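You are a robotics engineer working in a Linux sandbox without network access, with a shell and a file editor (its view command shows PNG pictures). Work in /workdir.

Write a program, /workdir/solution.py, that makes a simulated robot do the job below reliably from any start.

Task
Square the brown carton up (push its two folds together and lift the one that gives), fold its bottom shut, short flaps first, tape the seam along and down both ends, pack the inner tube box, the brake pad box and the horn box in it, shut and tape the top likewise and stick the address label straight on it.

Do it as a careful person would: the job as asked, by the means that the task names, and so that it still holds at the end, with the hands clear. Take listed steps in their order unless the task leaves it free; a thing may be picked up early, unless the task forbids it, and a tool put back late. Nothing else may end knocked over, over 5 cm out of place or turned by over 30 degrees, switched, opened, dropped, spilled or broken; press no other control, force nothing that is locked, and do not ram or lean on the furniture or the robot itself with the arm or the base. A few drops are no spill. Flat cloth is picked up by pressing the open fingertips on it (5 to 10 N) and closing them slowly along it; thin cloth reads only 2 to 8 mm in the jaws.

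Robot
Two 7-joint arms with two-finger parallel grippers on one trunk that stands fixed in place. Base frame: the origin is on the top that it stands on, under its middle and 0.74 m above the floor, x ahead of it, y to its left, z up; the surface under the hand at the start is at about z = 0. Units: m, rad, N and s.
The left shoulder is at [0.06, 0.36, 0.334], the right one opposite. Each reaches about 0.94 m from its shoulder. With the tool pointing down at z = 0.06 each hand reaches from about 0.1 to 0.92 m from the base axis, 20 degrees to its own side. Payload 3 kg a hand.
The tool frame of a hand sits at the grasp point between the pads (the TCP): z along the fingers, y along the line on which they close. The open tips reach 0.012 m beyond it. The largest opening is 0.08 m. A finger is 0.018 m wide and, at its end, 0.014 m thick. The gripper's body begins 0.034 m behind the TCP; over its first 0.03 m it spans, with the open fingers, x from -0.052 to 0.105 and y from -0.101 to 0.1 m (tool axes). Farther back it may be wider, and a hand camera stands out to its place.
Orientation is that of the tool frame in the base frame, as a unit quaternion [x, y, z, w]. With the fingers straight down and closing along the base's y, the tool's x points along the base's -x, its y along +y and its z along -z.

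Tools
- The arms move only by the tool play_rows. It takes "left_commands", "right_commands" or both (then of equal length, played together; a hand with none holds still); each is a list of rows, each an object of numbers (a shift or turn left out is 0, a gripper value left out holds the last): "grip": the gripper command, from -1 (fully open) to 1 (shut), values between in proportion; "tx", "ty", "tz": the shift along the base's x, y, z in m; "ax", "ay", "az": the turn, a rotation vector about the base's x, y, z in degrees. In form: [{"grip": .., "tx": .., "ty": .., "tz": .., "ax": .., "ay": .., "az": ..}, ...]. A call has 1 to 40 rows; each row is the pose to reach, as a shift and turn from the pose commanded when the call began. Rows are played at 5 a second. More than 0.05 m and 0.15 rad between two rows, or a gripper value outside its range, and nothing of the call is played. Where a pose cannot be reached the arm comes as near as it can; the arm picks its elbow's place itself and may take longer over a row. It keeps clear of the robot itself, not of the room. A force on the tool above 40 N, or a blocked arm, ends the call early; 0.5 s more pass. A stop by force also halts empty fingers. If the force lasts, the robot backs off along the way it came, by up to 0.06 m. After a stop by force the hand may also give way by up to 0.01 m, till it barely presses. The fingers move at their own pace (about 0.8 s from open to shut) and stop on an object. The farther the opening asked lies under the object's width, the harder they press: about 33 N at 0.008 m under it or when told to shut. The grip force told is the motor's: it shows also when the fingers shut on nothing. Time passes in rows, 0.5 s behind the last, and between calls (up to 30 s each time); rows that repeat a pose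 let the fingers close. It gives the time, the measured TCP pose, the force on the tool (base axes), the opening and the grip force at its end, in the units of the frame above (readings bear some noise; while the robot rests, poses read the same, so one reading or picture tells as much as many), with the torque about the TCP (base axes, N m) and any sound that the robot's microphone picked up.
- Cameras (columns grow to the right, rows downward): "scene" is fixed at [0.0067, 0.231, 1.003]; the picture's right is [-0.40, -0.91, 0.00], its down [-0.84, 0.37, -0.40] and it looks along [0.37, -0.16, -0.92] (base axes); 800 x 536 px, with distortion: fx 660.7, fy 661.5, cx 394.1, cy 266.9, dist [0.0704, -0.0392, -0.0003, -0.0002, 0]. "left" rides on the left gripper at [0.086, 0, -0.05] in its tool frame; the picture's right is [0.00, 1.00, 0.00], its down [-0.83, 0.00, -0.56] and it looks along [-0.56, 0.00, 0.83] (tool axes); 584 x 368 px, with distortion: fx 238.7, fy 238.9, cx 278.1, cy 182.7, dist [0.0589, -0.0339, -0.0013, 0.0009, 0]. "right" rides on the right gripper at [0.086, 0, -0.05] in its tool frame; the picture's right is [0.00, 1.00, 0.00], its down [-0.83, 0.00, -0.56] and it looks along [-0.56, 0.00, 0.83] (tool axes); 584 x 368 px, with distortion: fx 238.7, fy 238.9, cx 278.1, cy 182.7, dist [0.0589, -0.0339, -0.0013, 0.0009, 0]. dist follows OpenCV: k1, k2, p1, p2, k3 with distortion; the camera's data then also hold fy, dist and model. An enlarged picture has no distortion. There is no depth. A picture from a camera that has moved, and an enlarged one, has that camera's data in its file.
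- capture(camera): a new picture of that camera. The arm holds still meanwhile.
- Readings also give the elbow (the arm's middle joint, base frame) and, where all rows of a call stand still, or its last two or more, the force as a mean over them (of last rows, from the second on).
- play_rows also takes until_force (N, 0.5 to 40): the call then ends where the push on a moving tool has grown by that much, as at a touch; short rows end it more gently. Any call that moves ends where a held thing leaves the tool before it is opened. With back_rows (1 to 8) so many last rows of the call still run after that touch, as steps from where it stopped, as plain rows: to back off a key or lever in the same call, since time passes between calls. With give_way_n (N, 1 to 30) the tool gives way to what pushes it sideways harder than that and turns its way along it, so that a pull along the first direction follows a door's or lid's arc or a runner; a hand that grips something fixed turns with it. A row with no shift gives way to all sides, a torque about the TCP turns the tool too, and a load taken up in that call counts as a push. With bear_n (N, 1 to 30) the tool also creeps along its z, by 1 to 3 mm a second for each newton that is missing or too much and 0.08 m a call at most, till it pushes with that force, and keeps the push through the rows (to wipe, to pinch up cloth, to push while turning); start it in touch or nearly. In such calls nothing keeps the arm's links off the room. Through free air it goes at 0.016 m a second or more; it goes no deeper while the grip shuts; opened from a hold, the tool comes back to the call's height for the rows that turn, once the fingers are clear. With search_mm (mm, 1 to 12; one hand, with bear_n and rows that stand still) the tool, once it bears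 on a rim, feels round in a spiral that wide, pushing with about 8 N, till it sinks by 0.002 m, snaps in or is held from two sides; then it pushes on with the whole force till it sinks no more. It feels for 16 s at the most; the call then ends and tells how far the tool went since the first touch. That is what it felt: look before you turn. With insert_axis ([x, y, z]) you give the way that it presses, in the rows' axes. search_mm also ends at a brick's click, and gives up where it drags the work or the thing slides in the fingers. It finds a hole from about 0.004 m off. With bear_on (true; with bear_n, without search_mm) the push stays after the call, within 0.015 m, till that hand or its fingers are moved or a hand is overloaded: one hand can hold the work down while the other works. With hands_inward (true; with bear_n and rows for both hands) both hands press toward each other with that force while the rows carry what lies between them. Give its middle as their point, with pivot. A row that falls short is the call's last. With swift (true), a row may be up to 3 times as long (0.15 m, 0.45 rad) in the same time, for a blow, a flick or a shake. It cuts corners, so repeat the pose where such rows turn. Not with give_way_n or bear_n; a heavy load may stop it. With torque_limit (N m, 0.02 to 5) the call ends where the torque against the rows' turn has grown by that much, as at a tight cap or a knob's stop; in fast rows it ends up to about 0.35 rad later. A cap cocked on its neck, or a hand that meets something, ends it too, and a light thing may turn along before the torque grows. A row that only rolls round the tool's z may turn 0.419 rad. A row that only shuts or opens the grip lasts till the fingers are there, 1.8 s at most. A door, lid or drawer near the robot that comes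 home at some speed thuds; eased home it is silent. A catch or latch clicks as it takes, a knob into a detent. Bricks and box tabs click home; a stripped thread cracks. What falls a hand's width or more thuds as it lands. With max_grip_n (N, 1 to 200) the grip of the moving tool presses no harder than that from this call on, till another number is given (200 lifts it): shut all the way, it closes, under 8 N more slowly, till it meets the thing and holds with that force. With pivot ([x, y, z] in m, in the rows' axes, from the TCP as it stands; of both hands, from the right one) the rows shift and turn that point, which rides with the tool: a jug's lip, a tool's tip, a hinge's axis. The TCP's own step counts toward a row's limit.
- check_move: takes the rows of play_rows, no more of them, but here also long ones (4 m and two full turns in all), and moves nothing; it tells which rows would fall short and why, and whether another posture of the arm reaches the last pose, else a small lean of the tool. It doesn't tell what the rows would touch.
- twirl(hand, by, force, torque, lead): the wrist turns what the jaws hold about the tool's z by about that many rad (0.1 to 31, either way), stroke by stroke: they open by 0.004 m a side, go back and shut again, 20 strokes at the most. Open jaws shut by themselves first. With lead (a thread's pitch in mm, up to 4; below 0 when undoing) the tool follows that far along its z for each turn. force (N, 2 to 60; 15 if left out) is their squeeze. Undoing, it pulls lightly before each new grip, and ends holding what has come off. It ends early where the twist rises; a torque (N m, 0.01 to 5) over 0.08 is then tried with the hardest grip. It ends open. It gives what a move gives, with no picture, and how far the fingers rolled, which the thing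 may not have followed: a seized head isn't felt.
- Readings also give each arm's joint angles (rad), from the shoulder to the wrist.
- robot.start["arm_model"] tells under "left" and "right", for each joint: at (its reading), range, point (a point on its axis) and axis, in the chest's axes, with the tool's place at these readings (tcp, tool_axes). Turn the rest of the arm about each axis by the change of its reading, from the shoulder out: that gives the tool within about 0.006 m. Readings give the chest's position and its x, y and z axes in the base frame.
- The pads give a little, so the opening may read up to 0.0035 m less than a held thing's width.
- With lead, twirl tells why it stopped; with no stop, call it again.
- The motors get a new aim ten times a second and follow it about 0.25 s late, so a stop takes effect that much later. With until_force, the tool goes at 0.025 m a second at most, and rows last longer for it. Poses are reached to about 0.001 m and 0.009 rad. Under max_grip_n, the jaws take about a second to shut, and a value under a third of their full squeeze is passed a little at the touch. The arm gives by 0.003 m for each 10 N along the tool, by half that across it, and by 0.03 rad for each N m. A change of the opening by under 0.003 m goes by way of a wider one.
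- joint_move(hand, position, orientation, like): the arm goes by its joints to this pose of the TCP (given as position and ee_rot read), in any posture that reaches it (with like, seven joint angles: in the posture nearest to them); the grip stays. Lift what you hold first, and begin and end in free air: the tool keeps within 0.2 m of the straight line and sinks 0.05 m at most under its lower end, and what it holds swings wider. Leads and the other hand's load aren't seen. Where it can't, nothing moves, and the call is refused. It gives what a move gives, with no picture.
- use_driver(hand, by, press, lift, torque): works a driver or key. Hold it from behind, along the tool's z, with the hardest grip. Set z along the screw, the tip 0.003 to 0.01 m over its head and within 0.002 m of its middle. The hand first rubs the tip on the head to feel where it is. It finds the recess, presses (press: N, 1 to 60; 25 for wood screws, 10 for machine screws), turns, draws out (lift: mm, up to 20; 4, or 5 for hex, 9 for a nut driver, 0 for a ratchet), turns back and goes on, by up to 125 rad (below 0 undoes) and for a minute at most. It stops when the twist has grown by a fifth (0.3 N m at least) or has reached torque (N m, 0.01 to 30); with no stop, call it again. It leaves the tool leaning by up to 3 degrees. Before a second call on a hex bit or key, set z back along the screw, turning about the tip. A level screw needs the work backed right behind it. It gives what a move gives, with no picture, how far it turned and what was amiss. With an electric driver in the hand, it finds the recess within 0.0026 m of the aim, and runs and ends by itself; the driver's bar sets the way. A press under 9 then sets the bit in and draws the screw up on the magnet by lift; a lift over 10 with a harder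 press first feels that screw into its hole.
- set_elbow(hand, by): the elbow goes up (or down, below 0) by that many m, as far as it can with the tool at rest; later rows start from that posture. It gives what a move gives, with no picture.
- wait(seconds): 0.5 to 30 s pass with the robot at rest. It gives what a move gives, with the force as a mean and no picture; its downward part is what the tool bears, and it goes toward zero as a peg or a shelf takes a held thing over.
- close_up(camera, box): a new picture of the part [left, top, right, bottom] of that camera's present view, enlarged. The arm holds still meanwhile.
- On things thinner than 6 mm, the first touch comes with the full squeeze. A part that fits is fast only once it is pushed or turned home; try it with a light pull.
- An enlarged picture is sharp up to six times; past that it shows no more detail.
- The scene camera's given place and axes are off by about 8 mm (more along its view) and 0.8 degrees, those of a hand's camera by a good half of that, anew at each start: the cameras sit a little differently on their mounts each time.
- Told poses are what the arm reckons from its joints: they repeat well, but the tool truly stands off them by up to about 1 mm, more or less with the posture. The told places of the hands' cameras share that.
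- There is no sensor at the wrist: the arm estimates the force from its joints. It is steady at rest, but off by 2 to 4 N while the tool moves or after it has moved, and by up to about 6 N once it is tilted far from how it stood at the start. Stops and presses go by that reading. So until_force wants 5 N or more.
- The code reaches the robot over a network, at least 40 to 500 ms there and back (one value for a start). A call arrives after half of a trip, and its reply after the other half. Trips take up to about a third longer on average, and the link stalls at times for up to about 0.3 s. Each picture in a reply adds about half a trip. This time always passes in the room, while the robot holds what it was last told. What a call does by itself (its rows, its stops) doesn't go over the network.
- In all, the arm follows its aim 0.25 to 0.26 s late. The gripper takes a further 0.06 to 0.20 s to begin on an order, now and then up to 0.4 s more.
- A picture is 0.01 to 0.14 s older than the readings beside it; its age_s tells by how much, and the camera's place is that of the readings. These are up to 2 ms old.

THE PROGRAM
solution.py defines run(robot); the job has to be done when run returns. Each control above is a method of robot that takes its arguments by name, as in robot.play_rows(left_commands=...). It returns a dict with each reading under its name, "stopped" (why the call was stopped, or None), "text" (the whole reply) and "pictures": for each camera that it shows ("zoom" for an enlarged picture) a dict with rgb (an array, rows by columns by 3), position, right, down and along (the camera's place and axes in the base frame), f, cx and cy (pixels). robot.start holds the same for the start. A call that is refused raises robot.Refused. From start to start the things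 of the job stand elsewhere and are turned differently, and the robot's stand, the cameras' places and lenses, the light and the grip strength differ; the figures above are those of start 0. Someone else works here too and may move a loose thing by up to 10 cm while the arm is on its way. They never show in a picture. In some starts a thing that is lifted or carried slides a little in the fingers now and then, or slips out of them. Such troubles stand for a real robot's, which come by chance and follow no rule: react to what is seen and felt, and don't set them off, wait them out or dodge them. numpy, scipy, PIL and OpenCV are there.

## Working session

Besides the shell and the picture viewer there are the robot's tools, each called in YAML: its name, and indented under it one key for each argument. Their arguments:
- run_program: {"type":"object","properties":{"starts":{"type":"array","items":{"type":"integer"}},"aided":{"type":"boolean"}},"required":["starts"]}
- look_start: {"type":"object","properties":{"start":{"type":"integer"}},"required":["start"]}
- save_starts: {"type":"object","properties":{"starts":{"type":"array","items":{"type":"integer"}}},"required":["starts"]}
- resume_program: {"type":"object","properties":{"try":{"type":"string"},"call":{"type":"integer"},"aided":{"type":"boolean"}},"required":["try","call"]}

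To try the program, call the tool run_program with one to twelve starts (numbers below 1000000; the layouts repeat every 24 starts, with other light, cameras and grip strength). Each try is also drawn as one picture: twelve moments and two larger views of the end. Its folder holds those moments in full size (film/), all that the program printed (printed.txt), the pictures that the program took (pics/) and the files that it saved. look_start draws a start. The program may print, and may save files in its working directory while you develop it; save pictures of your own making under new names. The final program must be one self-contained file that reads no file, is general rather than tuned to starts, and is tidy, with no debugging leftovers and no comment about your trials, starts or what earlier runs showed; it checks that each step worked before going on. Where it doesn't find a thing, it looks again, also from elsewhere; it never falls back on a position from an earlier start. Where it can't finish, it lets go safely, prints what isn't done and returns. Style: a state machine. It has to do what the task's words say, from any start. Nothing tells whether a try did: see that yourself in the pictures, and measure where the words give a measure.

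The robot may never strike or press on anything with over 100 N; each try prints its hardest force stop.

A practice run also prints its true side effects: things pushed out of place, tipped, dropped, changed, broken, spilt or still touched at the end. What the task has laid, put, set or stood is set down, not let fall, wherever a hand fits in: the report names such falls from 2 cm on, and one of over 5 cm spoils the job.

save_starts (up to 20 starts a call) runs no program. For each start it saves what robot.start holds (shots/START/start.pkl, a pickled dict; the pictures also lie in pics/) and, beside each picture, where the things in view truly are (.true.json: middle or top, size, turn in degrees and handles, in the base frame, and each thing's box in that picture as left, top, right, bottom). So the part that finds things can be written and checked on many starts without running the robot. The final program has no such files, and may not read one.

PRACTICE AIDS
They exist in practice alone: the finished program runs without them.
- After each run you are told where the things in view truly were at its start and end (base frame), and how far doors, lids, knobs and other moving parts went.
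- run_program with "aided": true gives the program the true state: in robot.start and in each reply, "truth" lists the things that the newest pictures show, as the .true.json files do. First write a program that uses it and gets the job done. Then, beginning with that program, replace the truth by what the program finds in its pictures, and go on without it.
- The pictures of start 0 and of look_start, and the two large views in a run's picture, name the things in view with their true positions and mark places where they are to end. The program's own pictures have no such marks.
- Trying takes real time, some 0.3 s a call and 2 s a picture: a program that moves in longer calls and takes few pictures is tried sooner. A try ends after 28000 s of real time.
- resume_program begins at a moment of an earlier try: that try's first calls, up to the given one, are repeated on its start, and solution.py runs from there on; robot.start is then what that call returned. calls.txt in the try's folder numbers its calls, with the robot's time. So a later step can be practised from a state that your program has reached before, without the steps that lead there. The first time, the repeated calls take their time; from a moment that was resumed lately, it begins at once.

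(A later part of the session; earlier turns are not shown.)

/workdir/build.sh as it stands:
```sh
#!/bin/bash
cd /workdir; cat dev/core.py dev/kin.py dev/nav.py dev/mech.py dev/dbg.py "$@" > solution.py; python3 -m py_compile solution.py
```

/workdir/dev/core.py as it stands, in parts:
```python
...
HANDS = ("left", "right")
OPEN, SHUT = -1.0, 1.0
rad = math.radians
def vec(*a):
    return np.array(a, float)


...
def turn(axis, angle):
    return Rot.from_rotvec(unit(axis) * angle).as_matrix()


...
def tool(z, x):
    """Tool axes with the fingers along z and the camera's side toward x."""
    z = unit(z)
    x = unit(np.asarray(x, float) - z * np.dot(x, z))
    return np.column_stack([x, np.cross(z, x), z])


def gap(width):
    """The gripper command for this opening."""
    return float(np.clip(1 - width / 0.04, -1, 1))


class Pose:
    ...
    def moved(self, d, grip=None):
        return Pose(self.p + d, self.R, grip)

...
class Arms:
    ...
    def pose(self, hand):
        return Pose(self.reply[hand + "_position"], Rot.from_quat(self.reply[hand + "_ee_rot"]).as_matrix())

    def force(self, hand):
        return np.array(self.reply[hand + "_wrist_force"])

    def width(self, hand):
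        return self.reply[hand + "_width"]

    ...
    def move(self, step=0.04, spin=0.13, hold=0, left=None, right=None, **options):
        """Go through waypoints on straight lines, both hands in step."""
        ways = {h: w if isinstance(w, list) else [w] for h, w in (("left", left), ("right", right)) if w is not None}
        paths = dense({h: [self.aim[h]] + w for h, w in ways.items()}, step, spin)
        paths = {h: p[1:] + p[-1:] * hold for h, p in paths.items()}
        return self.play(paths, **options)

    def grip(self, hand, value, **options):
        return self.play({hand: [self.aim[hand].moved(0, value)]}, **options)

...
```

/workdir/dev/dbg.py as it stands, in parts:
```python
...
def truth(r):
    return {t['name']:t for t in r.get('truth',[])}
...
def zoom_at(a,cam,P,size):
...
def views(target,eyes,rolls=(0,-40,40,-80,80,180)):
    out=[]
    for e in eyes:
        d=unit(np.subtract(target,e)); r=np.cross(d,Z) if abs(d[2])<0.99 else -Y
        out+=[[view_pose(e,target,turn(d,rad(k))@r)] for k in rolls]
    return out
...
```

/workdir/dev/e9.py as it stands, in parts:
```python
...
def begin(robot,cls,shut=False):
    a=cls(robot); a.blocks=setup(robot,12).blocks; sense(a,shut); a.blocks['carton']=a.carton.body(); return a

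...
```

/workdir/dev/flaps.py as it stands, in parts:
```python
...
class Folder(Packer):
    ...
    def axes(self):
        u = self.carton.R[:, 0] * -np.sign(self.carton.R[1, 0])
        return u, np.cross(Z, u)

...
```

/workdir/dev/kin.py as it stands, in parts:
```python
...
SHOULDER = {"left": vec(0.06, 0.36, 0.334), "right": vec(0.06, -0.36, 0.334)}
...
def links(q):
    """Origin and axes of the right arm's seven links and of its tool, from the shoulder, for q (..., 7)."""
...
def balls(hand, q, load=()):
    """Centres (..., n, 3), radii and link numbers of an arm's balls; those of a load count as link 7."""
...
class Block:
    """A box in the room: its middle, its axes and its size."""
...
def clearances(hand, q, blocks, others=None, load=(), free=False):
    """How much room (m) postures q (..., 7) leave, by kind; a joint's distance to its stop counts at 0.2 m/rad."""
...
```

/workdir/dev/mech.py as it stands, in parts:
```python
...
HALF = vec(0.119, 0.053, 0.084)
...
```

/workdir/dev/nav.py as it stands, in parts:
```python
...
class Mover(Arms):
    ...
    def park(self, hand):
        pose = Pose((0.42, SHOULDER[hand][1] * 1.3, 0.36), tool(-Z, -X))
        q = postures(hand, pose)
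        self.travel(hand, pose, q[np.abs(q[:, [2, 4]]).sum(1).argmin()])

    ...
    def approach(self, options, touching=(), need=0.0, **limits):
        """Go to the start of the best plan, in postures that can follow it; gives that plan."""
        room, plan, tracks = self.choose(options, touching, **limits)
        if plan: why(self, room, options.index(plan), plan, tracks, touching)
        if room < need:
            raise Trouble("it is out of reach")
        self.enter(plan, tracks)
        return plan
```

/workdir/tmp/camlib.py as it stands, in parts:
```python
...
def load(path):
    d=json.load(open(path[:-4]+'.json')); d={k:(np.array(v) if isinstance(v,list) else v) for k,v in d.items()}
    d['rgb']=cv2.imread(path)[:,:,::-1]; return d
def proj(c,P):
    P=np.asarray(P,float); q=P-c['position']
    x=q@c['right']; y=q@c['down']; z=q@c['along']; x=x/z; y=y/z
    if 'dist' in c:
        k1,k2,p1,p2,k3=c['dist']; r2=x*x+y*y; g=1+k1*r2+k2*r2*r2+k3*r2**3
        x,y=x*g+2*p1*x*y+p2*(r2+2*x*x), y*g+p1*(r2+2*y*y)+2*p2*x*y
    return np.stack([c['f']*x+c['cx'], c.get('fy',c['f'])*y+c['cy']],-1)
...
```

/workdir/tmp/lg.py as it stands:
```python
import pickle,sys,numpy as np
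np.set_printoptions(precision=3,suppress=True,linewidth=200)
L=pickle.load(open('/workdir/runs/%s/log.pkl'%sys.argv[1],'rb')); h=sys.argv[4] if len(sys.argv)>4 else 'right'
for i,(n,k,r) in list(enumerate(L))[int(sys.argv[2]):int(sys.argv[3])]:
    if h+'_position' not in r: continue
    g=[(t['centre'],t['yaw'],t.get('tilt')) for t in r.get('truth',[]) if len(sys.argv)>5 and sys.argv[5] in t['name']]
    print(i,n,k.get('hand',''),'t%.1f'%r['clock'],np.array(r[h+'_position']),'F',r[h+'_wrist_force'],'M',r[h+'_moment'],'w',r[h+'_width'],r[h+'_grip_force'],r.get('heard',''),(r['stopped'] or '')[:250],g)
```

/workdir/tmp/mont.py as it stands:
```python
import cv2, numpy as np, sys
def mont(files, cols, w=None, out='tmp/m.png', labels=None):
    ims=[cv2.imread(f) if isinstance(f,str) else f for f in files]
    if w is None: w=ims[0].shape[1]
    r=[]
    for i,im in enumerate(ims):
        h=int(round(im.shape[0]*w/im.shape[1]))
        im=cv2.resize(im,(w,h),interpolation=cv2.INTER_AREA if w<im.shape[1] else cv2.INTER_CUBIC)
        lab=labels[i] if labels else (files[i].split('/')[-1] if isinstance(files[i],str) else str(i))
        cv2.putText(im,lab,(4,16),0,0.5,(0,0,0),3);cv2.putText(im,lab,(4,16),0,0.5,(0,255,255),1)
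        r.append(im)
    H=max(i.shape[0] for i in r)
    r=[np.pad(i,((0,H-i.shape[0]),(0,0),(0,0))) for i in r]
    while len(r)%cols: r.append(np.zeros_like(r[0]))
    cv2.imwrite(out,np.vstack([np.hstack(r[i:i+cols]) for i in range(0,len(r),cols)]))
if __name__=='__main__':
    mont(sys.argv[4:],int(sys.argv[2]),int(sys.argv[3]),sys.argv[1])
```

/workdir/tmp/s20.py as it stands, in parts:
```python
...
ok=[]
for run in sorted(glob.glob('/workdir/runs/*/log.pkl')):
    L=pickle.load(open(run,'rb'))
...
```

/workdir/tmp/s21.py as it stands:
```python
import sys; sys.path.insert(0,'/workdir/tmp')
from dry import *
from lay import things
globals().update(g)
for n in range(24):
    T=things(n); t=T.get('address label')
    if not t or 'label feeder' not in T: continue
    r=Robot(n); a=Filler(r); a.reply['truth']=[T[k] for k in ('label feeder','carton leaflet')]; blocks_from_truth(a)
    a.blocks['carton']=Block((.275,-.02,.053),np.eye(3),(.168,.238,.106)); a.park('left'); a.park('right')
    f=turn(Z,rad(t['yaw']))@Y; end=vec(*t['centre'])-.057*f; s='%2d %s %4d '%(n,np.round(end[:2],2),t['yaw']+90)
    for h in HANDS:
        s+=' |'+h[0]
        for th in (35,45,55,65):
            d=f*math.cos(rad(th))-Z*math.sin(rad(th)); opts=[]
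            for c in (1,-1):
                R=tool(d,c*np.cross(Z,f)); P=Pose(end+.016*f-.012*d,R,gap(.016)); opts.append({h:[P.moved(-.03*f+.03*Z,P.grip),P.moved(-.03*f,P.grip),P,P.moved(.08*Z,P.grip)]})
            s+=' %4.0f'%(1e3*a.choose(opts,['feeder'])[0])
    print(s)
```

```bash
cd /workdir && sed -n '191,210p' runs/035_start12/calls.txt | tr '\n' ';'; cat > dev/x10.py <<'E'
def ltruth(a,tag,h):
    t=truth(a.reply).get('address label')
    print(tag,'p',a.pose(h).p,'F',a.force(h),'w%.4f'%a.width(h),a.reply.get('heard',''),t and {k:t[k] for k in t if k!='name'},a.reply['stopped'] or '')
def main(robot):
    a=begin(robot,Filler,True); b=a.blocks
    for k in ('tube','brake','horn'): b[k].size[2]=.001; b[k].p[2]=0
    b['carton']=Block(a.carton.p-0.04*Z,a.carton.R,[.238,.186,.168])
    f=turn(Z,rad(-87))@Y; end=vec(.499,.243,.075)-.057*f; side=np.cross(Z,f); th=rad(65)
    a.park('left'); a.park('right')
    a.approach([{'right':w} for w in views(end,[end-k*side+vec(x,0,z) for k in (.2,.25) for x in (-.03,0) for z in (.09,.12)])],need=-.01)
    look=lambda:zoom_at(a,'right',end+.02*f+.01*Z,.16)
    a.robot.capture(camera='right'); look()
    d=f*math.cos(th)-Z*math.sin(th); n=f*math.sin(th)+Z*math.cos(th); g=.016; edge=end+.024*f
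    opts=[]
    for c in (1,-1):
        R=tool(d,c*side)
        pad=lambda P,g=g:Pose(P+(.015-.012)*d+g/2*n,R,gap(g))
        arc=[pad(edge+.023*(-f*math.cos(k)+Z*math.sin(k))) for k in np.linspace(0,th,5)]
        first=pad(end-.012*f-.004*Z)
        opts.append({'left':[first.moved(.06*Z,gap(g)),first,pad(end-.004*Z)]+arc+[arc[-1].moved(-g/2*n,SHUT),arc[-1].moved(.08*Z-.04*f)]})
    a.grip('left',gap(g)); w=a.approach(opts,['feeder'],need=-.01)['left']
    for i in range(1,len(w)-1):
        a.move(left=w[i],step=.02 if i<2 else .003,hold=2); ltruth(a,'l%d'%i,'left')
        if i in (2,4,7,8): look()
    for k in ((0,.01),(-.005,.03),(-.02,.05),(-.04,.08)):
        a.move(left=w[-2].moved(k[0]*f+k[1]*Z),step=.005,hold=2); ltruth(a,'up','left'); zoom_at(a,'right',end+.03*f+.03*Z,.25)
E
./build.sh dev/flaps.py dev/pack.py dev/e9.py dev/x10.py && python3 tmp/dry.py 12 runs/035_start12 14 2>&1 | cut -c1-200 | grep  'approach\|CRASH\|SHORT\|REF'
```

```text
191 376.7 s capture;192 377.1 s capture;193 378.8 s play_rows;194 381.1 s joint_move;195 383.5 s joint_move;196 385.2 s play_rows;197 386.2 s play_rows;198 388.3 s play_rows;199 389.3 s play_rows;200 391.0 s joint_move;201 393.7 s joint_move;202 393.9 s capture;203 395.6 s joint_move;204 398.3 s joint_move;205 398.5 s capture;206 400.4 s play_rows;207 402.0 s play_rows;208 406.1 s joint_move;209 409.4 s joint_move;210 412.6 s joint_move;approach #11 40 apart 1000 |r self 58@0/1 joints 94@0/1 hand at carton 19
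CRASH Trouble('it is out of reach') [('main', 931), ('approach', 523)]
```

```bash
cd /workdir && sed -i "s/    for k in ('tube','brake','horn'): b\[k\].size\[2\]=.001; b\[k\].p\[2\]=0/    pass/; s/for k in (.2,.25) for x in (-.03,0) for z in (.09,.12)/for k in (.2,.25) for x in (0.02,0.05) for z in (.09,.12)/" dev/x10.py && sed -i 's/        if room < need:/        if room < need:\n            print("room",room)/' dev/nav.py && ./build.sh dev/flaps.py dev/pack.py dev/e9.py dev/x10.py && python3 tmp/dry.py 12 runs/035_start12 14 2>&1 | cut -c1-200 | grep  'approach\|CRASH\|SHORT\|REF\|room'
```

```text
approach #11 40 apart 1000 |r self 63@0/1 carton 115@0/1 hand at carton 24
approach #0 -22 apart 1000 |l other arm -22@10/13 joints 38@12/13 hand at tube 9
room -0.022427066420822088
CRASH Trouble('it is out of reach') [('main', 932), ('approach', 524)]
```

```bash
cd /workdir && sed -i "s/for k in (.2,.25) for x in (0.02,0.05) for z in (.09,.12)/for k in (.33,.38) for x in (0.0,0.03) for z in (.1,.13)/" dev/x10.py && ./build.sh dev/flaps.py dev/pack.py dev/e9.py dev/x10.py && python3 tmp/dry.py 12 runs/035_start12 14 2>&1 | cut -c1-200 | grep  'approach\|CRASH\|SHORT\|REF\|room'
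```

```text
approach #5 40 apart 1000 |r self 57@0/1 joints 84@0/1 hand at carton 19
approach #0 27 apart 1000 |l joints 38@12/13 self 68@2/13 hand at tube 9
```

resume_program:
  try: "035_start12"
  call: 205
  aided: true

```text
start 12: the program ran to its end; ended at 447 s after 31 calls; force stops 3, the hardest at 44 N; side effects: pc label is still touched; picture: runs/038_start12/film.png
truly, at the start (base frame, m): brown carton middle [0.371, 0.019, 0.002], turned -94.0 degrees; inner tube box middle [0.284, 0.276, 0.025], turned 4.0 degrees; brown carton inside top [0.327, 0.022, 0.084], turned -94.0 degrees; brake pad box middle [0.227, 0.378, 0.015], turned -121.0 degrees; horn box middle [0.392, 0.42, 0.023], turned -157.0 degrees; address label middle [0.499, 0.243, 0.075], turned -87.0 degrees; carton leaflet middle [0.634, -0.075, 0.133], turned -89.0 degrees; brown carton front top flap middle [0.462, 0.014, 0.002], turned to 0.0 degrees (shut 90.0, open 0.0); brown carton left top flap middle [0.461, 0.049, 0.008], turned to 0.0 degrees (shut 90.0, open 0.0); brown carton back top flap middle [0.452, -0.146, 0.011], turned to 0.0 degrees (shut 90.0, open 0.0); brown carton left wall middle [0.373, 0.054, 0.008], turned to 2.0 degrees (shut 90.0, open 0.0); brown carton back wall middle [0.361, -0.14, 0.011], turned to 178.0 degrees (shut 90.0, open 0.0); label feeder middle [0.525, 0.244, 0.038], turned -87.0 degrees; brown carton left bottom flap middle [0.286, 0.06, 0.008], turned to 0.0 degrees (shut 90.0, open 0.0); brown carton front bottom flap middle [0.28, 0.025, 0.002], turned to 0.0 degrees (shut 90.0, open 0.0); brown carton back bottom flap middle [0.27, -0.134, 0.011], turned to 0.0 degrees (shut 90.0, open 0.0)
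truly, at the end (base frame, m): brown carton middle [0.198, 0.006, 0.132], turned -89.0 degrees; inner tube box middle [0.284, 0.276, 0.025], turned 4.0 degrees; brown carton inside top [0.279, 0.007, 0.176], turned -89.0 degrees; brake pad box middle [0.227, 0.378, 0.015], turned -121.0 degrees; horn box middle [0.392, 0.42, 0.023], turned -157.0 degrees; address label middle [0.449, 0.24, 0.123], turned -87.0 degrees; brown carton back wall middle [0.361, 0.002, 0.132], turned to 92.3 degrees (shut 90.0, open 0.0); brown carton back bottom flap middle [0.321, 0.001, 0.182], turned to 90.2 degrees (shut 90.0, open 0.0); label feeder middle [0.525, 0.244, 0.038], turned -87.0 degrees; brown carton back top flap middle [0.361, 0.002, 0.04], turned to 0.8 degrees (shut 90.0, open 0.0); brown carton left wall middle [0.278, 0.121, 0.132], turned to 87.7 degrees (shut 90.0, open 0.0); brown carton left bottom flap middle [0.277, 0.08, 0.178], turned to 89.9 degrees (shut 90.0, open 0.0); brown carton right bottom flap middle [0.282, -0.072, 0.178], turned to 89.9 degrees (shut 90.0, open 0.0); brown carton front bottom flap middle [0.238, 0.006, 0.182], turned to 90.2 degrees (shut 90.0, open 0.0); carton leaflet middle [0.634, -0.075, 0.133], turned -89.0 degrees; brown carton right wall middle [0.281, -0.113, 0.132], turned to 87.7 degrees (shut 90.0, open 0.0)
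truly, parts that move: brown carton front top flap turns from 90 (shut) to 0 (open) degrees: 0 at the start, 0 to 0.8 on the way, 0.8 at the end; brown carton left top flap turns from 90 (shut) to 0 (open) degrees: 0 at the start, 0 to 0 on the way, 0 at the end; brown carton back top flap turns from 90 (shut) to 0 (open) degrees: 0 at the start, 0 to 0.8 on the way, 0.8 at the end; brown carton left wall turns from 90 (shut) to 0 (open) degrees: 2 at the start, 2 to 87.7 on the way, 87.7 at the end; brown carton back wall turns from 90 (shut) to 0 (open) degrees: 178 at the start, 92.3 to 178 on the way, 92.3 at the end; brown carton left bottom flap turns from 90 (shut) to 0 (open) degrees: 0 at the start, 0 to 89.9 on the way, 89.9 at the end; brown carton front bottom flap turns from 90 (shut) to 0 (open) degrees: 0 at the start, 0 to 90.2 on the way, 90.2 at the end; brown carton back bottom flap turns from 90 (shut) to 0 (open) degrees: 0 at the start, 0 to 90.2 on the way, 90.2 at the end
1] w0.0156  {'centre': [0.499, 0.243, 0.075], 'size': [0.076, 0.114, 0.0], 'yaw': -87.0, 'tilt': 0, 'foot_top_z': [0.074, 0.076]} stopped in row 4 (left hand): the force on the tool passed its limit at 40 N (the readings are from after the stop); the commanded pose is now the measured one
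l2 p [0.441 0.24  0.084] F [-1.4 -0.5  0.4] w0.0156  {'centre': [0.499, 0.243, 0.075], 'size': [0.076, 0.114, 0.0], 'yaw': -87.0, 'tilt': 0, 'foot_top_z': [0.075, 0.076]} stopped in row 6 (left hand): the force on the tool passed its limit at 44 N (the readings are from after the stop); the commanded pose is now the measured one
l3 p [0.444 0.239 0.084] F [-1.7 -0.9  1.2] w0.0156  {'centre': [0.499, 0.243, 0.075], 'size': [0.076, 0.114, 0.0], 'yaw': -87.0, 'tilt': 0, 'foot_top_z': [0.075, 0.076]} stopped in row 6 (left hand): the force on the tool passed its limit at 44 N (the readings are from after the stop); the commanded pose is now the measured one
l4 p [0.448 0.24  0.084] F [-16.    2.   10.3] w0.0165  {'centre': [0.499, 0.243, 0.076], 'size': [0.076, 0.114, 0.0], 'yaw': -87.0, 'tilt': 0, 'foot_top_z': [0.074, 0.077]} 
l5 p [0.455 0.24  0.088] F [-1.5 -0.5  0.4] w0.0156  {'centre': [0.508, 0.244, 0.077], 'size': [0.076, 0.114, 0.0], 'yaw': -87.0, 'tilt': 0, 'foot_top_z': [0.075, 0.078]} 
l6 p [0.459 0.241 0.093] F [-1.4  0.1  0.5] w0.0156  {'centre': [0.508, 0.244, 0.081], 'size': [0.076, 0.114, 0.0], 'yaw': -87.0, 'tilt': 0, 'foot_top_z': [0.075, 0.087]} 
l7 p [0.465 0.241 0.096] F [-1.  -0.6  0.8] w0.0156  {'centre': [0.51, 0.244, 0.085], 'size': [0.076, 0.114, 0.0], 'yaw': -87.0, 'tilt': 0, 'foot_top_z': [0.075, 0.095]} 
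l8 p [0.464 0.241 0.098] F [17.8 -1.  14.8] w0.0074  {'centre': [0.511, 0.244, 0.087], 'size': [0.076, 0.114, 0.0], 'yaw': -87.0, 'tilt': 0, 'foot_top_z': [0.075, 0.1]} 
up p [0.46  0.241 0.107] F [ 4.9  0.  12.7] w0.0021  {'centre': [0.487, 0.242, 0.109], 'size': [0.076, 0.114, 0.0], 'yaw': -87.0, 'tilt': 65, 'foot_top_z': [0.075, 0.144]} 
up p [0.452 0.241 0.123] F [-1.3 -1.3  1. ] w0.0004  {'centre': [0.499, 0.243, 0.098], 'size': [0.076, 0.114, 0.0], 'yaw': -87.0, 'tilt': 15, 'foot_top_z': [0.075, 0.12]} 
up p [0.437 0.239 0.142] F [-0.3 -1.2  0.9] w0.0004  {'centre': [0.48, 0.242, 0.107], 'size': [0.076, 0.114, 0.0], 'yaw': -87.0, 'tilt': 35, 'foot_top_z': [0.075, 0.139]} 
up p [0.418 0.238 0.172] F [-1.5 -0.2 -0.9] w0.0004  {'centre': [0.449, 0.24, 0.123], 'size': [0.076, 0.114, 0.0], 'yaw': -87.0, 'tilt': 61, 'foot_top_z': [0.075, 0.17]}
```

```bash
cd /workdir && ls runs/038_start12/pics/*zoom*.png | tail -9 | xargs python3 tmp/mont.py tmp/m.png 3 520; head -5 runs/038_start12/printed.txt | cut -c1-200
```

```text
sense t=399 c=[279  4 132] yaw-89.3 up-1:0 al=88 bB=90 fB=90 lB=90 rB=90 
approach #5 40 apart 1000 |r self 57@0/1 joints 84@0/1 hand at carton 19
approach #0 27 apart 1000 |l joints 38@12/13 self 68@2/13 hand at tube 9
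l1 p [0.439 0.24  0.084] F [-1.8  0.6  3.1] w0.0156  {'centre': [0.499, 0.243, 0.075], 'size': [0.076, 0.114, 0.0], 'yaw': -87.0, 'tilt': 0, 'foot_top_z': [0.074, 0.076]} stopped in row 4 (left hand):
l2 p [0.441 0.24  0.084] F [-1.4 -0.5  0.4] w0.0156  {'centre': [0.499, 0.243, 0.075], 'size': [0.076, 0.114, 0.0], 'yaw': -87.0, 'tilt': 0, 'foot_top_z': [0.075, 0.076]} stopped in row 6 (left hand):
```

View /workdir/tmp/m.png

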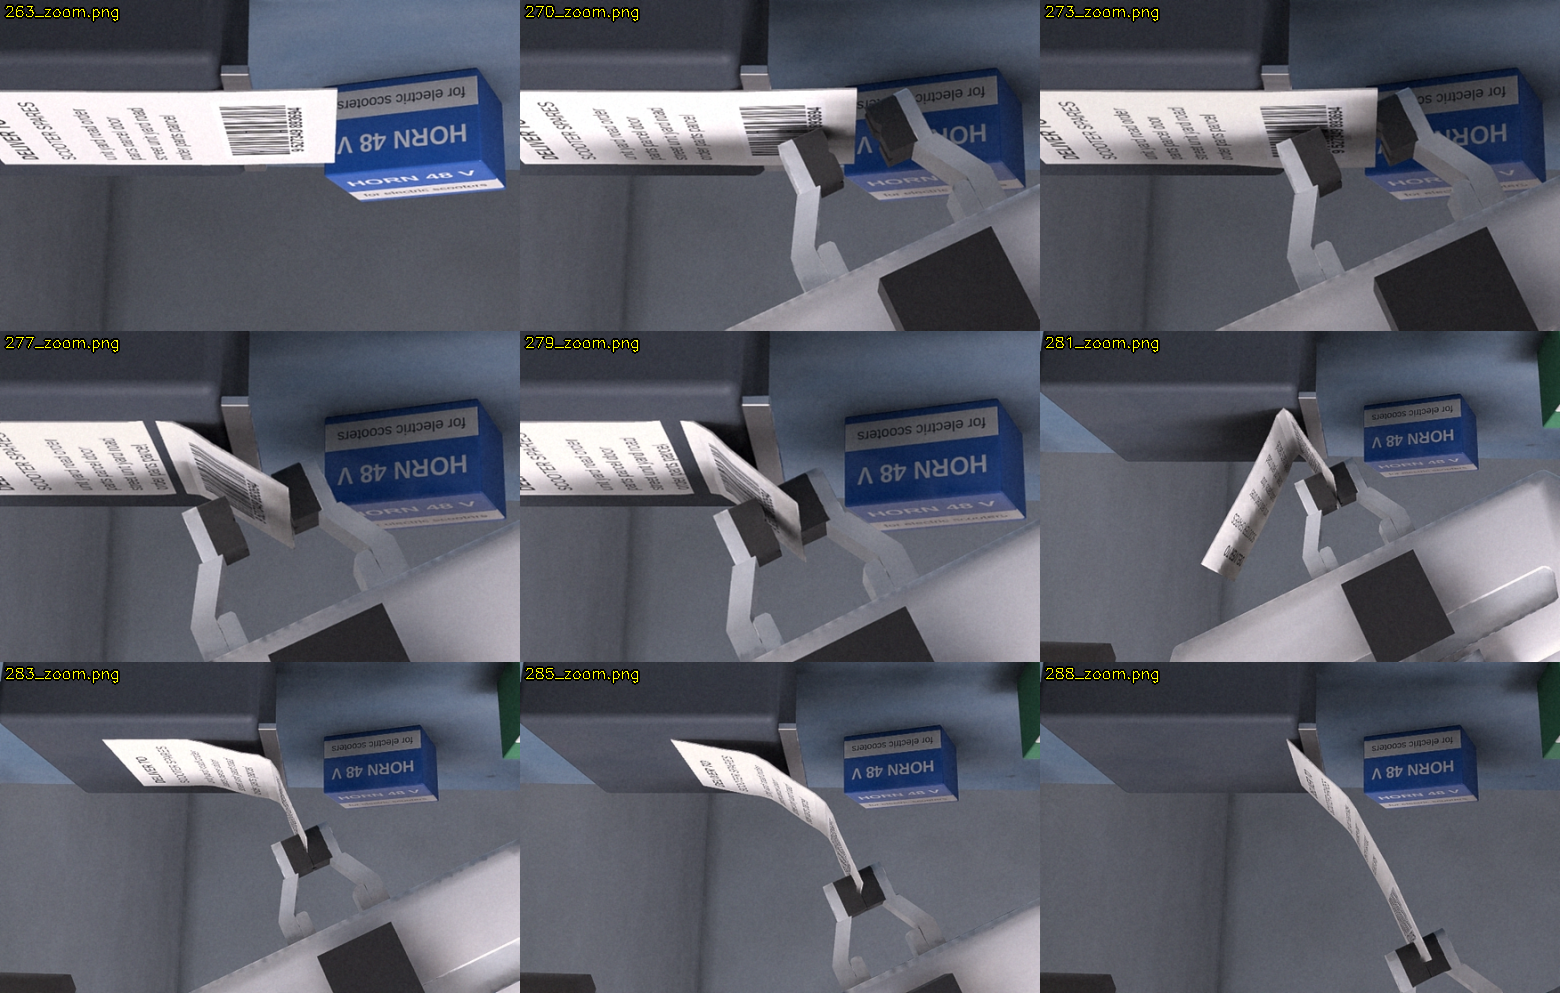

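```bash
cd /workdir
cat > dev/x10.py <<'E'
def ltruth(a,tag,h):
    t=truth(a.reply).get('address label')
    print(tag,'p',a.pose(h).p,'F',a.force(h),'w%.4f'%a.width(h),a.reply.get('heard',''),t and [t[k] for k in ('centre','yaw','tilt','foot_top_z')],(a.reply['stopped'] or '')[:60])
def main(robot):
    a=begin(robot,Filler,True); b=a.blocks
    b['carton']=Block(a.carton.p-0.04*Z,a.carton.R,[.238,.186,.168])
    f=turn(Z,rad(-87))@Y; end=vec(.499,.243,.075)-.057*f; side=np.cross(Z,f); th=rad(60)
    a.park('left'); a.park('right')
    a.approach([{'right':w} for w in views(end,[end-k*side+vec(x,0,z) for k in (.33,.38) for x in (0.0,0.03) for z in (.1,.13)],(0,40,-40,180))],need=-.01)
    look=lambda:zoom_at(a,'right',end+.03*f+.02*Z,.2)
    a.robot.capture(camera='right')
    d=f*math.cos(th)-Z*math.sin(th); n=f*math.sin(th)+Z*math.cos(th); edge=end+.038*f
    opts=[]
    for c in (1,-1):
        R=tool(d,c*side)
        pad=lambda P,g:Pose(P+(.014-.012)*d+g/2*n,R,gap(g))
        arc=[pad(edge+.038*(-f*math.cos(k)+Z*math.sin(k)),g) for k,g in zip(np.linspace(0,th,5),(.06,.06,.05,.02,0))]
        first=pad(end-.012*f-.004*Z,.06)
        opts.append({'left':[first.moved(.06*Z,gap(.06)),first,pad(end-.003*f-.004*Z,.06)]+arc+[arc[-1].moved(.12*Z-.02*f)]})
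    a.grip('left',gap(.06)); w=a.approach(opts,['feeder'],need=-.01)['left']
    for i in range(1,len(w)-1):
        a.move(left=w[i],step=.02 if i<2 else .004,hold=3); ltruth(a,'l%d'%i,'left')
        if i in (4,6,7): look()
    a.move(left=w[-2].moved(.03*Z),step=.005,hold=2); ltruth(a,'up','left'); look()
    a.move(left=w[-1],step=.02,hold=2); ltruth(a,'up','left')
    c=np.sign(w[0].R[:,0]@side); u,v=a.axes(); top=a.carton.p+HALF[1]*Z; E=top+.057*u+.04*v
    a.park('right'); a.load['left']=[(0,0,z,.04) for z in (.03,.08)]
    th=rad(45); d=u*math.cos(th)-Z*math.sin(th); n=u*math.sin(th)+Z*math.cos(th); R=tool(d,c*np.cross(Z,u))
    tip=lambda P:Pose(P-.012*d,R)
    bent=lambda k:tip(E-(.1-k+k*math.sin(th)/th)*u+k*(1-math.cos(th))/th*Z)
    W=[tip(E-.1*d+.06*Z),tip(E-.1*d+.02*Z),tip(E-.1*d),bent(.1),bent(.045)]
    W+=[W[-1].moved(.01*n,gap(.02)),W[-1].moved(.01*n-.015*u),W[-1].moved(.01*n-.04*u+.01*Z),W[-1].moved(.06*Z-.05*u)]
    a.approach([{'left':W}],['carton'],need=-.01)
    M=E-.05*u+.02*Z
    a.approach([{'right':w} for w in views(M,[M+vec(x,y,z) for x,y in ((.2,-.08),(.15,-.15),(-.2,-.1)) for z in (.06,.1)],(0,40,-40,180))],need=-.01)
    a.robot.capture(camera='right')
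    for i in range(1,len(W)):
        a.move(left=W[i],step=.005,hold=3); ltruth(a,'w%d'%i,'left')
        if i!=6: zoom_at(a,'right',M,.22)
    a.load['left']=[]; a.grip('left',gap(.043)); R=tool(-Z,c*np.cross(Z,u))
    for s in (-.038,-.057,-.076):
        P=Pose(E+s*u+.012*Z,R); a.move(left=[P.moved(.04*Z),P.moved(.01*Z)],step=.02); a.move(left=P.moved(-.005*Z),step=.005,hold=3); ltruth(a,'press','left'); a.move(left=P.moved(.04*Z),step=.02)
    zoom_at(a,'right',M,.22)
E
./build.sh dev/flaps.py dev/pack.py dev/e9.py dev/x10.py && python3 tmp/dry.py 12 runs/035_start12 14 2>&1 | cut -c1-200 | grep  'approach\|CRASH\|SHORT\|REF\|room'
```

```text
approach #3 40 apart 1000 |r self 57@0/1 joints 84@0/1 hand at carton 19
approach #0 40 apart 1000 |l joints 40@12/13 self 69@2/13 hand at tube 17
approach #0 9 apart 1000 |l joints 17@9/10 self 50@9/10 hand at carton 3
approach #3 40 apart 1000 |r other arm 51@0/1 self 51@0/1 hand at carton 93
```

resume_program:
  try: "035_start12"
  call: 205
  aided: true

```text
start 12: the program ran to its end; ended at 487 s after 58 calls; force stops 0; side effects: none; picture: runs/039_start12/film.png
truly, at the start (base frame, m): brown carton middle [0.371, 0.019, 0.002], turned -94.0 degrees; inner tube box middle [0.284, 0.276, 0.025], turned 4.0 degrees; brown carton inside top [0.327, 0.022, 0.084], turned -94.0 degrees; brake pad box middle [0.227, 0.378, 0.015], turned -121.0 degrees; horn box middle [0.392, 0.42, 0.023], turned -157.0 degrees; address label middle [0.499, 0.243, 0.075], turned -87.0 degrees; carton leaflet middle [0.634, -0.075, 0.133], turned -89.0 degrees; brown carton front top flap middle [0.462, 0.014, 0.002], turned to 0.0 degrees (shut 90.0, open 0.0); brown carton left top flap middle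 [0.461, 0.049, 0.008], turned to 0.0 degrees (shut 90.0, open 0.0); brown carton back top flap middle [0.452, -0.146, 0.011], turned to 0.0 degrees (shut 90.0, open 0.0); brown carton left wall middle [0.373, 0.054, 0.008], turned to 2.0 degrees (shut 90.0, open 0.0); brown carton back wall middle [0.361, -0.14, 0.011], turned to 178.0 degrees (shut 90.0, open 0.0); label feeder middle [0.525, 0.244, 0.038], turned -87.0 degrees; brown carton left bottom flap middle [0.286, 0.06, 0.008], turned to 0.0 degrees (shut 90.0, open 0.0); brown carton front bottom flap middle [0.28, 0.025, 0.002], turned to 0.0 degrees (shut 90.0, open 0.0); brown carton back bottom flap middle [0.27, -0.134, 0.011], turned to 0.0 degrees (shut 90.0, open 0.0)
truly, at the end (base frame, m): brown carton middle [0.199, 0.006, 0.132], turned -89.0 degrees; inner tube box middle [0.284, 0.276, 0.025], turned 4.0 degrees; brown carton inside top [0.28, 0.007, 0.176], turned -89.0 degrees; brake pad box middle [0.227, 0.378, 0.015], turned -121.0 degrees; horn box middle [0.392, 0.42, 0.023], turned -157.0 degrees; address label middle [0.319, -0.038, 0.184], turned -178.0 degrees; brown carton back bottom flap middle [0.322, 0.001, 0.182], turned to 90.1 degrees (shut 90.0, open 0.0); brown carton left bottom flap middle [0.278, 0.08, 0.178], turned to 89.9 degrees (shut 90.0, open 0.0); brown carton front bottom flap middle [0.239, 0.006, 0.182], turned to 90.1 degrees (shut 90.0, open 0.0); brown carton back wall middle [0.362, 0.001, 0.132], turned to 92.3 degrees (shut 90.0, open 0.0); brown carton right bottom flap middle [0.283, -0.073, 0.178], turned to 89.9 degrees (shut 90.0, open 0.0); brown carton left wall middle [0.279, 0.12, 0.132], turned to 87.7 degrees (shut 90.0, open 0.0); brown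 carton right wall middle [0.282, -0.113, 0.132], turned to 87.7 degrees (shut 90.0, open 0.0); brown carton back top flap middle [0.361, 0.001, 0.04], turned to 1.6 degrees (shut 90.0, open 0.0); brown carton left top flap middle [0.279, 0.12, 0.044], turned to 0.0 degrees (shut 90.0, open 0.0); brown carton front top flap middle [0.198, 0.006, 0.04], turned to -0.2 degrees (shut 90.0, open 0.0)
truly, parts that move: brown carton front top flap turns from 90 (shut) to 0 (open) degrees: 0 at the start, -0.6 to 0.8 on the way, -0.2 at the end; brown carton left top flap turns from 90 (shut) to 0 (open) degrees: 0 at the start, 0 to 0 on the way, 0 at the end; brown carton back top flap turns from 90 (shut) to 0 (open) degrees: 0 at the start, 0 to 2.2 on the way, 1.6 at the end; brown carton left wall turns from 90 (shut) to 0 (open) degrees: 2 at the start, 2 to 87.7 on the way, 87.7 at the end; brown carton back wall turns from 90 (shut) to 0 (open) degrees: 178 at the start, 92.3 to 178 on the way, 92.3 at the end; brown carton left bottom flap turns from 90 (shut) to 0 (open) degrees: 0 at the start, 0 to 89.9 on the way, 89.9 at the end; brown carton front bottom flap turns from 90 (shut) to 0 (open) degrees: 0 at the start, 0 to 90.2 on the way, 90.1 at the end; brown carton back bottom flap turns from 90 (shut) to 0 (open) degrees: 0 at the start, 0 to 90.2 on the way, 90.1 at the end
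] w0.0600  [[0.499, 0.243, 0.075], -87.0, 0, [0.075, 0.076]] 
l4 p [0.47  0.242 0.098] F [-1.4 -0.1  1. ] w0.0600  [[0.499, 0.243, 0.08], -87.0, 0, [0.075, 0.084]] 
l5 p [0.47  0.242 0.105] F [-2.1 -1.2  0.3] w0.0502  [[0.501, 0.243, 0.084], -87.0, 0, [0.075, 0.094]] 
l6 p [0.463 0.241 0.105] F [-1.5 -0.5  0.3] w0.0199  [[0.502, 0.243, 0.09], -87.0, 17, [0.075, 0.106]] 
l7 p [0.462 0.241 0.106] F [-1.4 -0.4  0.1] w0.0004  [[0.503, 0.243, 0.095], -87.0, 11, [0.075, 0.116]] 
up p [0.462 0.241 0.136] F [-0.7 -0.7 -0.2] w0.0004  [[0.498, 0.243, 0.11], -87.0, 39, [0.075, 0.145]] 
up p [0.442 0.24  0.226] F [-1.1 -0.5 -0.1] w0.0004  [[0.459, 0.241, 0.183], -87.0, 67, [0.131, 0.235]] 
approach #0 9 apart 1000 |l joints 17@9/10 self 50@9/10 hand at carton 3
REFUSED left [-1.778  0.857  1.984  2.838 -1.588  0.85  -0.098] [-1.943  1.123  1.996  2.903 -1.525  0.725 -0.341] [0.442 0.24  0.226] [0.432 0.24  0.281] it found no way there; nothing moved
approach #3 40 apart 1000 |r other arm 51@0/1 self 51@0/1 hand at carton 93
w1 p [0.319 0.027 0.283] F [-1.5 -2.2  0.6] w0.0004  [[0.317, 0.001, 0.245], -179.0, 56, [0.199, 0.29]] 
w2 p [0.32  0.027 0.264] F [-0.6 -1.3  0.6] w0.0004  [[0.317, -0.002, 0.227], -179.0, 51, [0.184, 0.27]] 
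w3 p [0.319 0.046 0.23 ] F [-1.3 -1.5  1.9] w0.0004  [[0.317, 0.007, 0.21], -179.0, 27, [0.184, 0.237]] 
w4 p [0.319 0.046 0.23 ] F [-0.5 -1.2  0.3] w0.0004  [[0.317, 0.007, 0.21], -179.0, 27, [0.184, 0.237]] stopped in row 2 (left hand): the arm was blocked (arm near 
w5 p [0.319 0.046 0.23 ] F [-1.7 -1.1  0.5] w0.0203  [[0.317, 0.011, 0.206], -179.0, 23, [0.184, 0.228]] stopped in row 2 (left hand): the arm was blocked (hand on s
w6 p [0.319 0.046 0.229] F [-0.2 -1.2  1.1] w0.0203  [[0.317, 0.011, 0.206], -179.0, 23, [0.184, 0.228]] stopped in row 1 (left hand): the arm was blocked (hand on s
w7 p [0.319 0.046 0.229] F [-0.6 -1.1  0.8] w0.0203  [[0.317, 0.011, 0.206], -179.0, 23, [0.184, 0.228]] stopped in row 1 (left hand): the arm was blocked (hand on s
w8 p [0.319 0.046 0.229] F [-0.6 -1.2  0.8] w0.0203  [[0.317, 0.011, 0.206], -179.0, 23, [0.184, 0.228]] stopped in row 1 (left hand): the arm was blocked (hand on s
press p [ 0.321 -0.015  0.197] F [-2.   5.9 17.9] w0.0424  [[0.32, -0.041, 0.195], -178.0, 0, [0.184, 0.206]] 
press p [0.321 0.004 0.197] F [-0.1  4.7 16.4] w0.0426  [[0.32, -0.038, 0.184], -178.0, 0, [0.184, 0.185]] 
press p [0.32  0.023 0.197] F [-2.2  4.2 16.7] w0.0428  [[0.32, -0.038, 0.184], -178.0, 0, [0.184, 0.185]]
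```

```bash
cd /workdir && ls runs/039_start12/pics/*zoom*.png | tail -12 | xargs python3 tmp/mont.py tmp/m.png 4 400; python3 tmp/lg.py 039_start12 30 44 left | cut -c1-420; python3 - <<'E'
import pickle
L=pickle.load(open('/workdir/runs/039_start12/log.pkl','rb'))
print([r['left_joint angles'] for n,k,r in L if r.get('stopped')][:1])
E
```

```text
30 joint_move right t454.0 [0.319 0.026 0.324] F [-1.5, -0.6, 0.5] M [0.17, -0.18, -0.09] w 0.0004 32.0   []
32 play_rows  t457.4 [0.319 0.027 0.283] F [-1.5, -2.2, 0.6] M [0.25, -0.07, 0.0] w 0.0004 31.9   []
34 play_rows  t459.9 [0.32  0.027 0.264] F [-0.6, -1.3, 0.6] M [0.21, -0.05, -0.04] w 0.0004 31.5   []
36 play_rows  t464.1 [0.319 0.046 0.23 ] F [-1.3, -1.5, 1.9] M [0.21, -0.06, -0.08] w 0.0004 32.0   []
38 play_rows  t465.4 [0.319 0.046 0.23 ] F [-0.5, -1.2, 0.3] M [0.11, 0.0, -0.17] w 0.0004 33.0  stopped in row 2 (left hand): the arm was blocked (arm near the robot's body); the commanded pose is now the measured one []
40 play_rows  t466.8 [0.319 0.046 0.23 ] F [-1.7, -1.1, 0.5] M [0.12, -0.12, -0.11] w 0.0203 0.0  stopped in row 2 (left hand): the arm was blocked (hand on something outside); the commanded pose is now the measured one []
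42 play_rows  t468.1 [0.319 0.046 0.229] F [-0.2, -1.2, 1.1] M [0.18, 0.01, -0.23] w 0.0203 0.1  stopped in row 1 (left hand): the arm was blocked (hand on something outside); the commanded pose is now the measured one []
43 play_rows  t469.0 [0.319 0.046 0.229] F [-0.6, -1.1, 0.8] M [0.16, -0.01, -0.22] w 0.0203 0.1  stopped in row 1 (left hand): the arm was blocked (hand on something outside); the commanded pose is now the measured one []
[[-1.288, 0.764, 1.658, 2.925, -0.871, 0.019, -1.977]]
```

View /workdir/tmp/m.png

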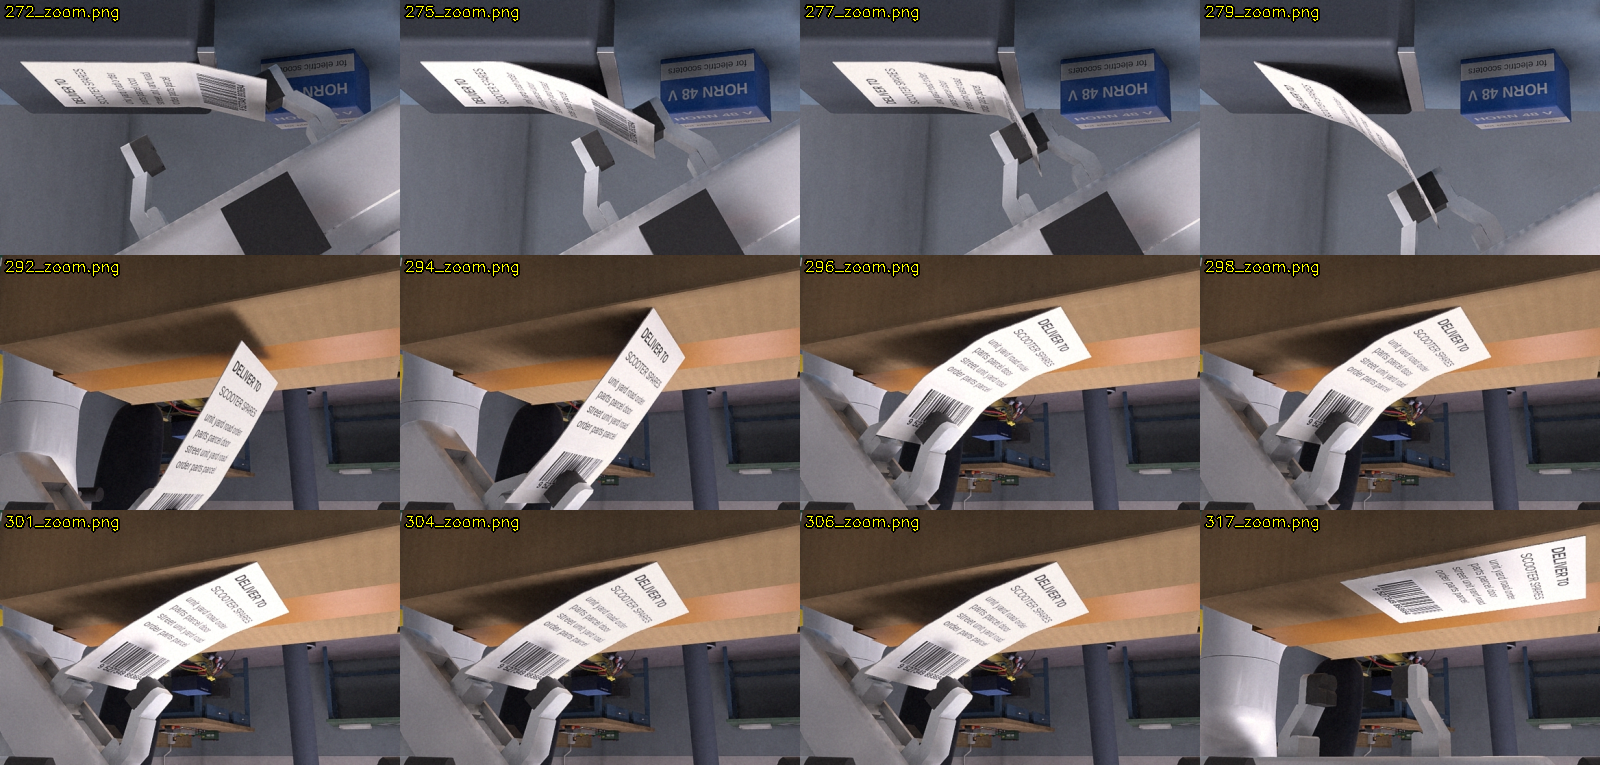

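```bash
cd /workdir && cat > tmp/s22.py <<'E'
import sys; sys.path.insert(0,'/workdir/tmp')
from dry import *
globals().update(g)
def rep(h,q):
    q=np.array(q); c,r,k=balls(h,q); d=np.linalg.norm(c[:,None]-c,axis=-1)-r[:,None]-r
    print({(a,b):int(1e3*d[k==a][:,k==b].min()) for a,b in itertools.combinations((0,2,3,4,5,6),2) if b-a>1 and (a,b)!=(0,2)},'pole',int(1e3*clearances(h,q,{})['pole']))
    print([np.round(o*([1,-1,1] if h=='left' else 1)+SHOULDER[h],2).tolist() for o,_ in links(q)[3:]])
rep('left',[-1.288, 0.764, 1.658, 2.925, -0.871, 0.019, -1.977])
rep('left',[-1.778,0.857,1.984,2.838,-1.588,0.85,-0.098]); rep('left',[-1.943,1.123,1.996,2.903,-1.525,0.725,-0.341])
ok=[]
for run in sorted(glob.glob('/workdir/runs/*/log.pkl')):
    L=pickle.load(open(run,'rb'))
    if not isinstance(L,list) or len(L[0])!=3: continue
    for n,k,r in L:
        for h in HANDS:
            if h+'_joint angles' in r:
                q=np.array(r[h+'_joint angles']); ok.append(list(q))
                if r['stopped'] and 'near' in r['stopped'] and h in r['stopped']: print(run,q,r['stopped'][:90])
ok=np.unique(np.round(ok,2),axis=0); i=np.argsort(-ok[:,3])[:14]; print(ok[i][:,3:])
E
python3 tmp/s22.py
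```

```text
{(0, 3): 90, (0, 4): 117, (0, 5): 68, (0, 6): 133, (2, 4): 142, (2, 5): 156, (2, 6): 235, (3, 5): 91, (3, 6): 218, (4, 6): 43} pole 258
[[0.2, 0.54, 0.57], [0.28, 0.25, 0.32], [0.28, 0.25, 0.32], [0.32, 0.05, 0.23]]
{(0, 3): 110, (0, 4): 153, (0, 5): 101, (0, 6): 164, (2, 4): 163, (2, 5): 177, (2, 6): 268, (3, 5): 103, (3, 6): 239, (4, 6): 71} pole 343
[[0.09, 0.59, 0.57], [0.33, 0.32, 0.4], [0.33, 0.32, 0.4], [0.44, 0.24, 0.23]]
{(0, 3): 99, (0, 4): 137, (0, 5): 81, (0, 6): 141, (2, 4): 157, (2, 5): 161, (2, 6): 246, (3, 5): 104, (3, 6): 251, (4, 6): 65} pole 352
[[0.03, 0.64, 0.5], [0.3, 0.37, 0.41], [0.3, 0.37, 0.41], [0.43, 0.24, 0.28]]
/workdir/runs/039_start12/log.pkl [-1.288  0.764  1.658  2.925 -0.871  0.019 -1.977] stopped in row 2 (left hand): the arm was blocked (arm near the robot's body); the command
[[ 3.    0.97  0.46 -1.31]
 [ 3.    0.92  0.62 -1.26]
 [ 3.    1.35  0.86  0.99]
 [ 2.99  1.2   0.92  1.16]
 [ 2.99  1.25  0.86  1.11]
 [ 2.99  1.16  0.97  1.19]
 [ 2.99  0.9   1.19  1.15]
 [ 2.99  0.9   1.2   1.15]
 [ 2.99  1.35  0.85  0.99]
 [ 2.98  1.11  1.01  1.21]
 [ 2.98  1.1   1.02  1.23]
 [ 2.98  1.32  0.77  1.05]
 [ 2.98  1.14  0.99  1.21]
 [ 2.98  1.13  1.    1.22]]
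```

```bash
cd /workdir && cat >> tmp/s22.py <<'E'
c,r,k=balls('right',ok); d=np.linalg.norm(c[:,:,None]-c[:,None],axis=-1)-r[:,None]-r
for a,b in ((0,4),(0,5),(0,6),(3,5),(3,6),(4,6)):
    m=d[:,k==a][:,:,k==b].min((1,2)); i=np.argsort(m)[:60:10]; print(a,b,np.round(1e3*m[i]),ok[i[0]])
i=np.argsort(ok[:,5])[:40:4]; print(ok[i])
print(pickle.load(open('/workdir/shots/12/start.pkl','rb'))['arm_model']['left'])
E
python3 tmp/s22.py | tail -18 | cut -c1-1200
```

```text
 [ 2.98  1.13  1.    1.22]]
0 4 [14. 28. 36. 46. 60. 70.] [-1.48  0.65  1.86  2.96 -0.88  0.58 -0.33]
0 5 [45. 60. 68. 73. 82. 89.] [-1.34 -0.56  1.5   3.    0.92  0.62 -1.26]
0 6 [ 38.  85.  91.  96. 102. 106.] [ 0.65 -1.15  0.74  2.85 -0.58  1.7   0.82]
3 5 [ 82. 104. 104. 104. 104. 104.] [ 1.58 -1.28 -0.38  2.84  1.7   2.98  1.96]
3 6 [ -2.  80.  86.  91.  97. 105.] [ 1.58 -1.28 -0.38  2.84  1.7   2.98  1.96]
4 6 [-22.  10.  10.  11.  11.  14.] [ 1.58 -1.28 -0.38  2.84  1.7   2.98  1.96]
[[-1.29  0.76  1.66  2.92 -0.87  0.02 -1.98]
 [ 0.69  0.41  0.17  2.58  1.36  0.08 -2.15]
 [ 0.6   0.42  0.24  2.51  1.69  0.16 -2.5 ]
 [-0.77  0.79  1.31  2.47 -0.58  0.21 -0.73]
 [ 0.78 -0.05 -0.16  2.87  0.42  0.28 -1.42]
 [ 0.13  0.55  0.91  2.35 -1.24  0.34 -1.06]
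 [ 0.56  0.4   0.24  2.48  1.95  0.41 -2.78]
 [ 0.54  0.4   0.24  2.48  1.99  0.5  -2.82]
 [-0.39  0.44  1.53  2.4  -0.84  0.54 -1.37]
 [ 0.58  0.02  0.34  2.73  1.15  0.56 -0.2 ]]
{'at': [-0.31276, -0.35919, 0.0075, 2.5227, -0.00332, 0.97477, -0.30526], 'range': [[-2.86234, 2.86234], [-1.72788, 1.72788], [-2.86234, 2.86234], [0.10472, 3.03687], [-2.86234, 2.86234], [-0.57596, 3.12414], [-3.64774, 2.07694]], 'point': [[0.06, 0.36, 0.0], [0.06, 0.36, 0.0], [-0.0457, 0.3258, 0.2959], [0.028, 0.349, 0.3249], [0.3755, 0.4591, 0.1787], [0.3755, 0.4591, 0.1787], [0.4597, 0.4861, 0.072]], 'axis': [[0.0, 0.0, -1.0], [-0.3077, 0.9515, 0.0], [0.3344, 0.1081, -0.9362], [-0.301, 0.9536, 0.0026], [-0.7904, -0.2511, 0.5587], [-0.2992, 0.9542, 0.0054], [-0.0014, -0.0061, 1.0]], 'slides': [False, False, False, False, False, False, False], 'tcp': [0.4598, 0.4867, -0.028], 'tool_axes': [[-1.0, 0.0013, -0.0014], [0.0013, 1.0, 0.0061], [0.0014, 0.0061, -1.0]]}
```

```bash
cd /workdir && cat > tmp/s23.py <<'E'
import sys; sys.path.insert(0,'/workdir/tmp')
from dry import *
from camlib import load,proj
globals().update(g)
q=np.array([-1.288, 0.764, 1.658, 2.925, -0.871, 0.019, -1.977])
for h in HANDS:
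    c,r,k=balls(h,q); d=np.linalg.norm(c[:,None]-c,axis=-1)-r[:,None]-r; print(h,d[k==0][:,k==4].min())
ims=[]
for run in ('037_start12','036_start12'):
  L=pickle.load(open('/workdir/runs/%s/log.pkl'%run,'rb')); P=[]; J={}
  for n,k,r in L:
    J.update({h:r[h+'_joint angles'] for h in HANDS if h+'_joint angles' in r})
    if n=='capture' and k['camera']=='scene': P.append(dict(J))
  fs=sorted(glob.glob('/workdir/runs/%s/pics/*_scene.png'%run))[-len(P):]
  f,J=fs[1],P[1]; cam=load(f); im=np.ascontiguousarray(cam['rgb'][:,:,::-1])
  for h in HANDS:
    c,r,k=balls(h,np.array(J[h]))
    for p,rr,kk in zip(c,r,k):
        z=(p-cam['position'])@cam['along']
        if kk in (0,4,5) and z>.1: cv2.circle(im,tuple(int(v) for v in proj(cam,p)),int(cam['f']*rr/z),{0:(255,0,0),4:(0,0,255),5:(0,160,0)}[kk],1)
  ims.append(im)
cv2.imwrite('/workdir/tmp/m.png',np.hstack(ims))
E
python3 tmp/s23.py
```

```text
left 0.1170349984445381
right 0.01666193989477336
```

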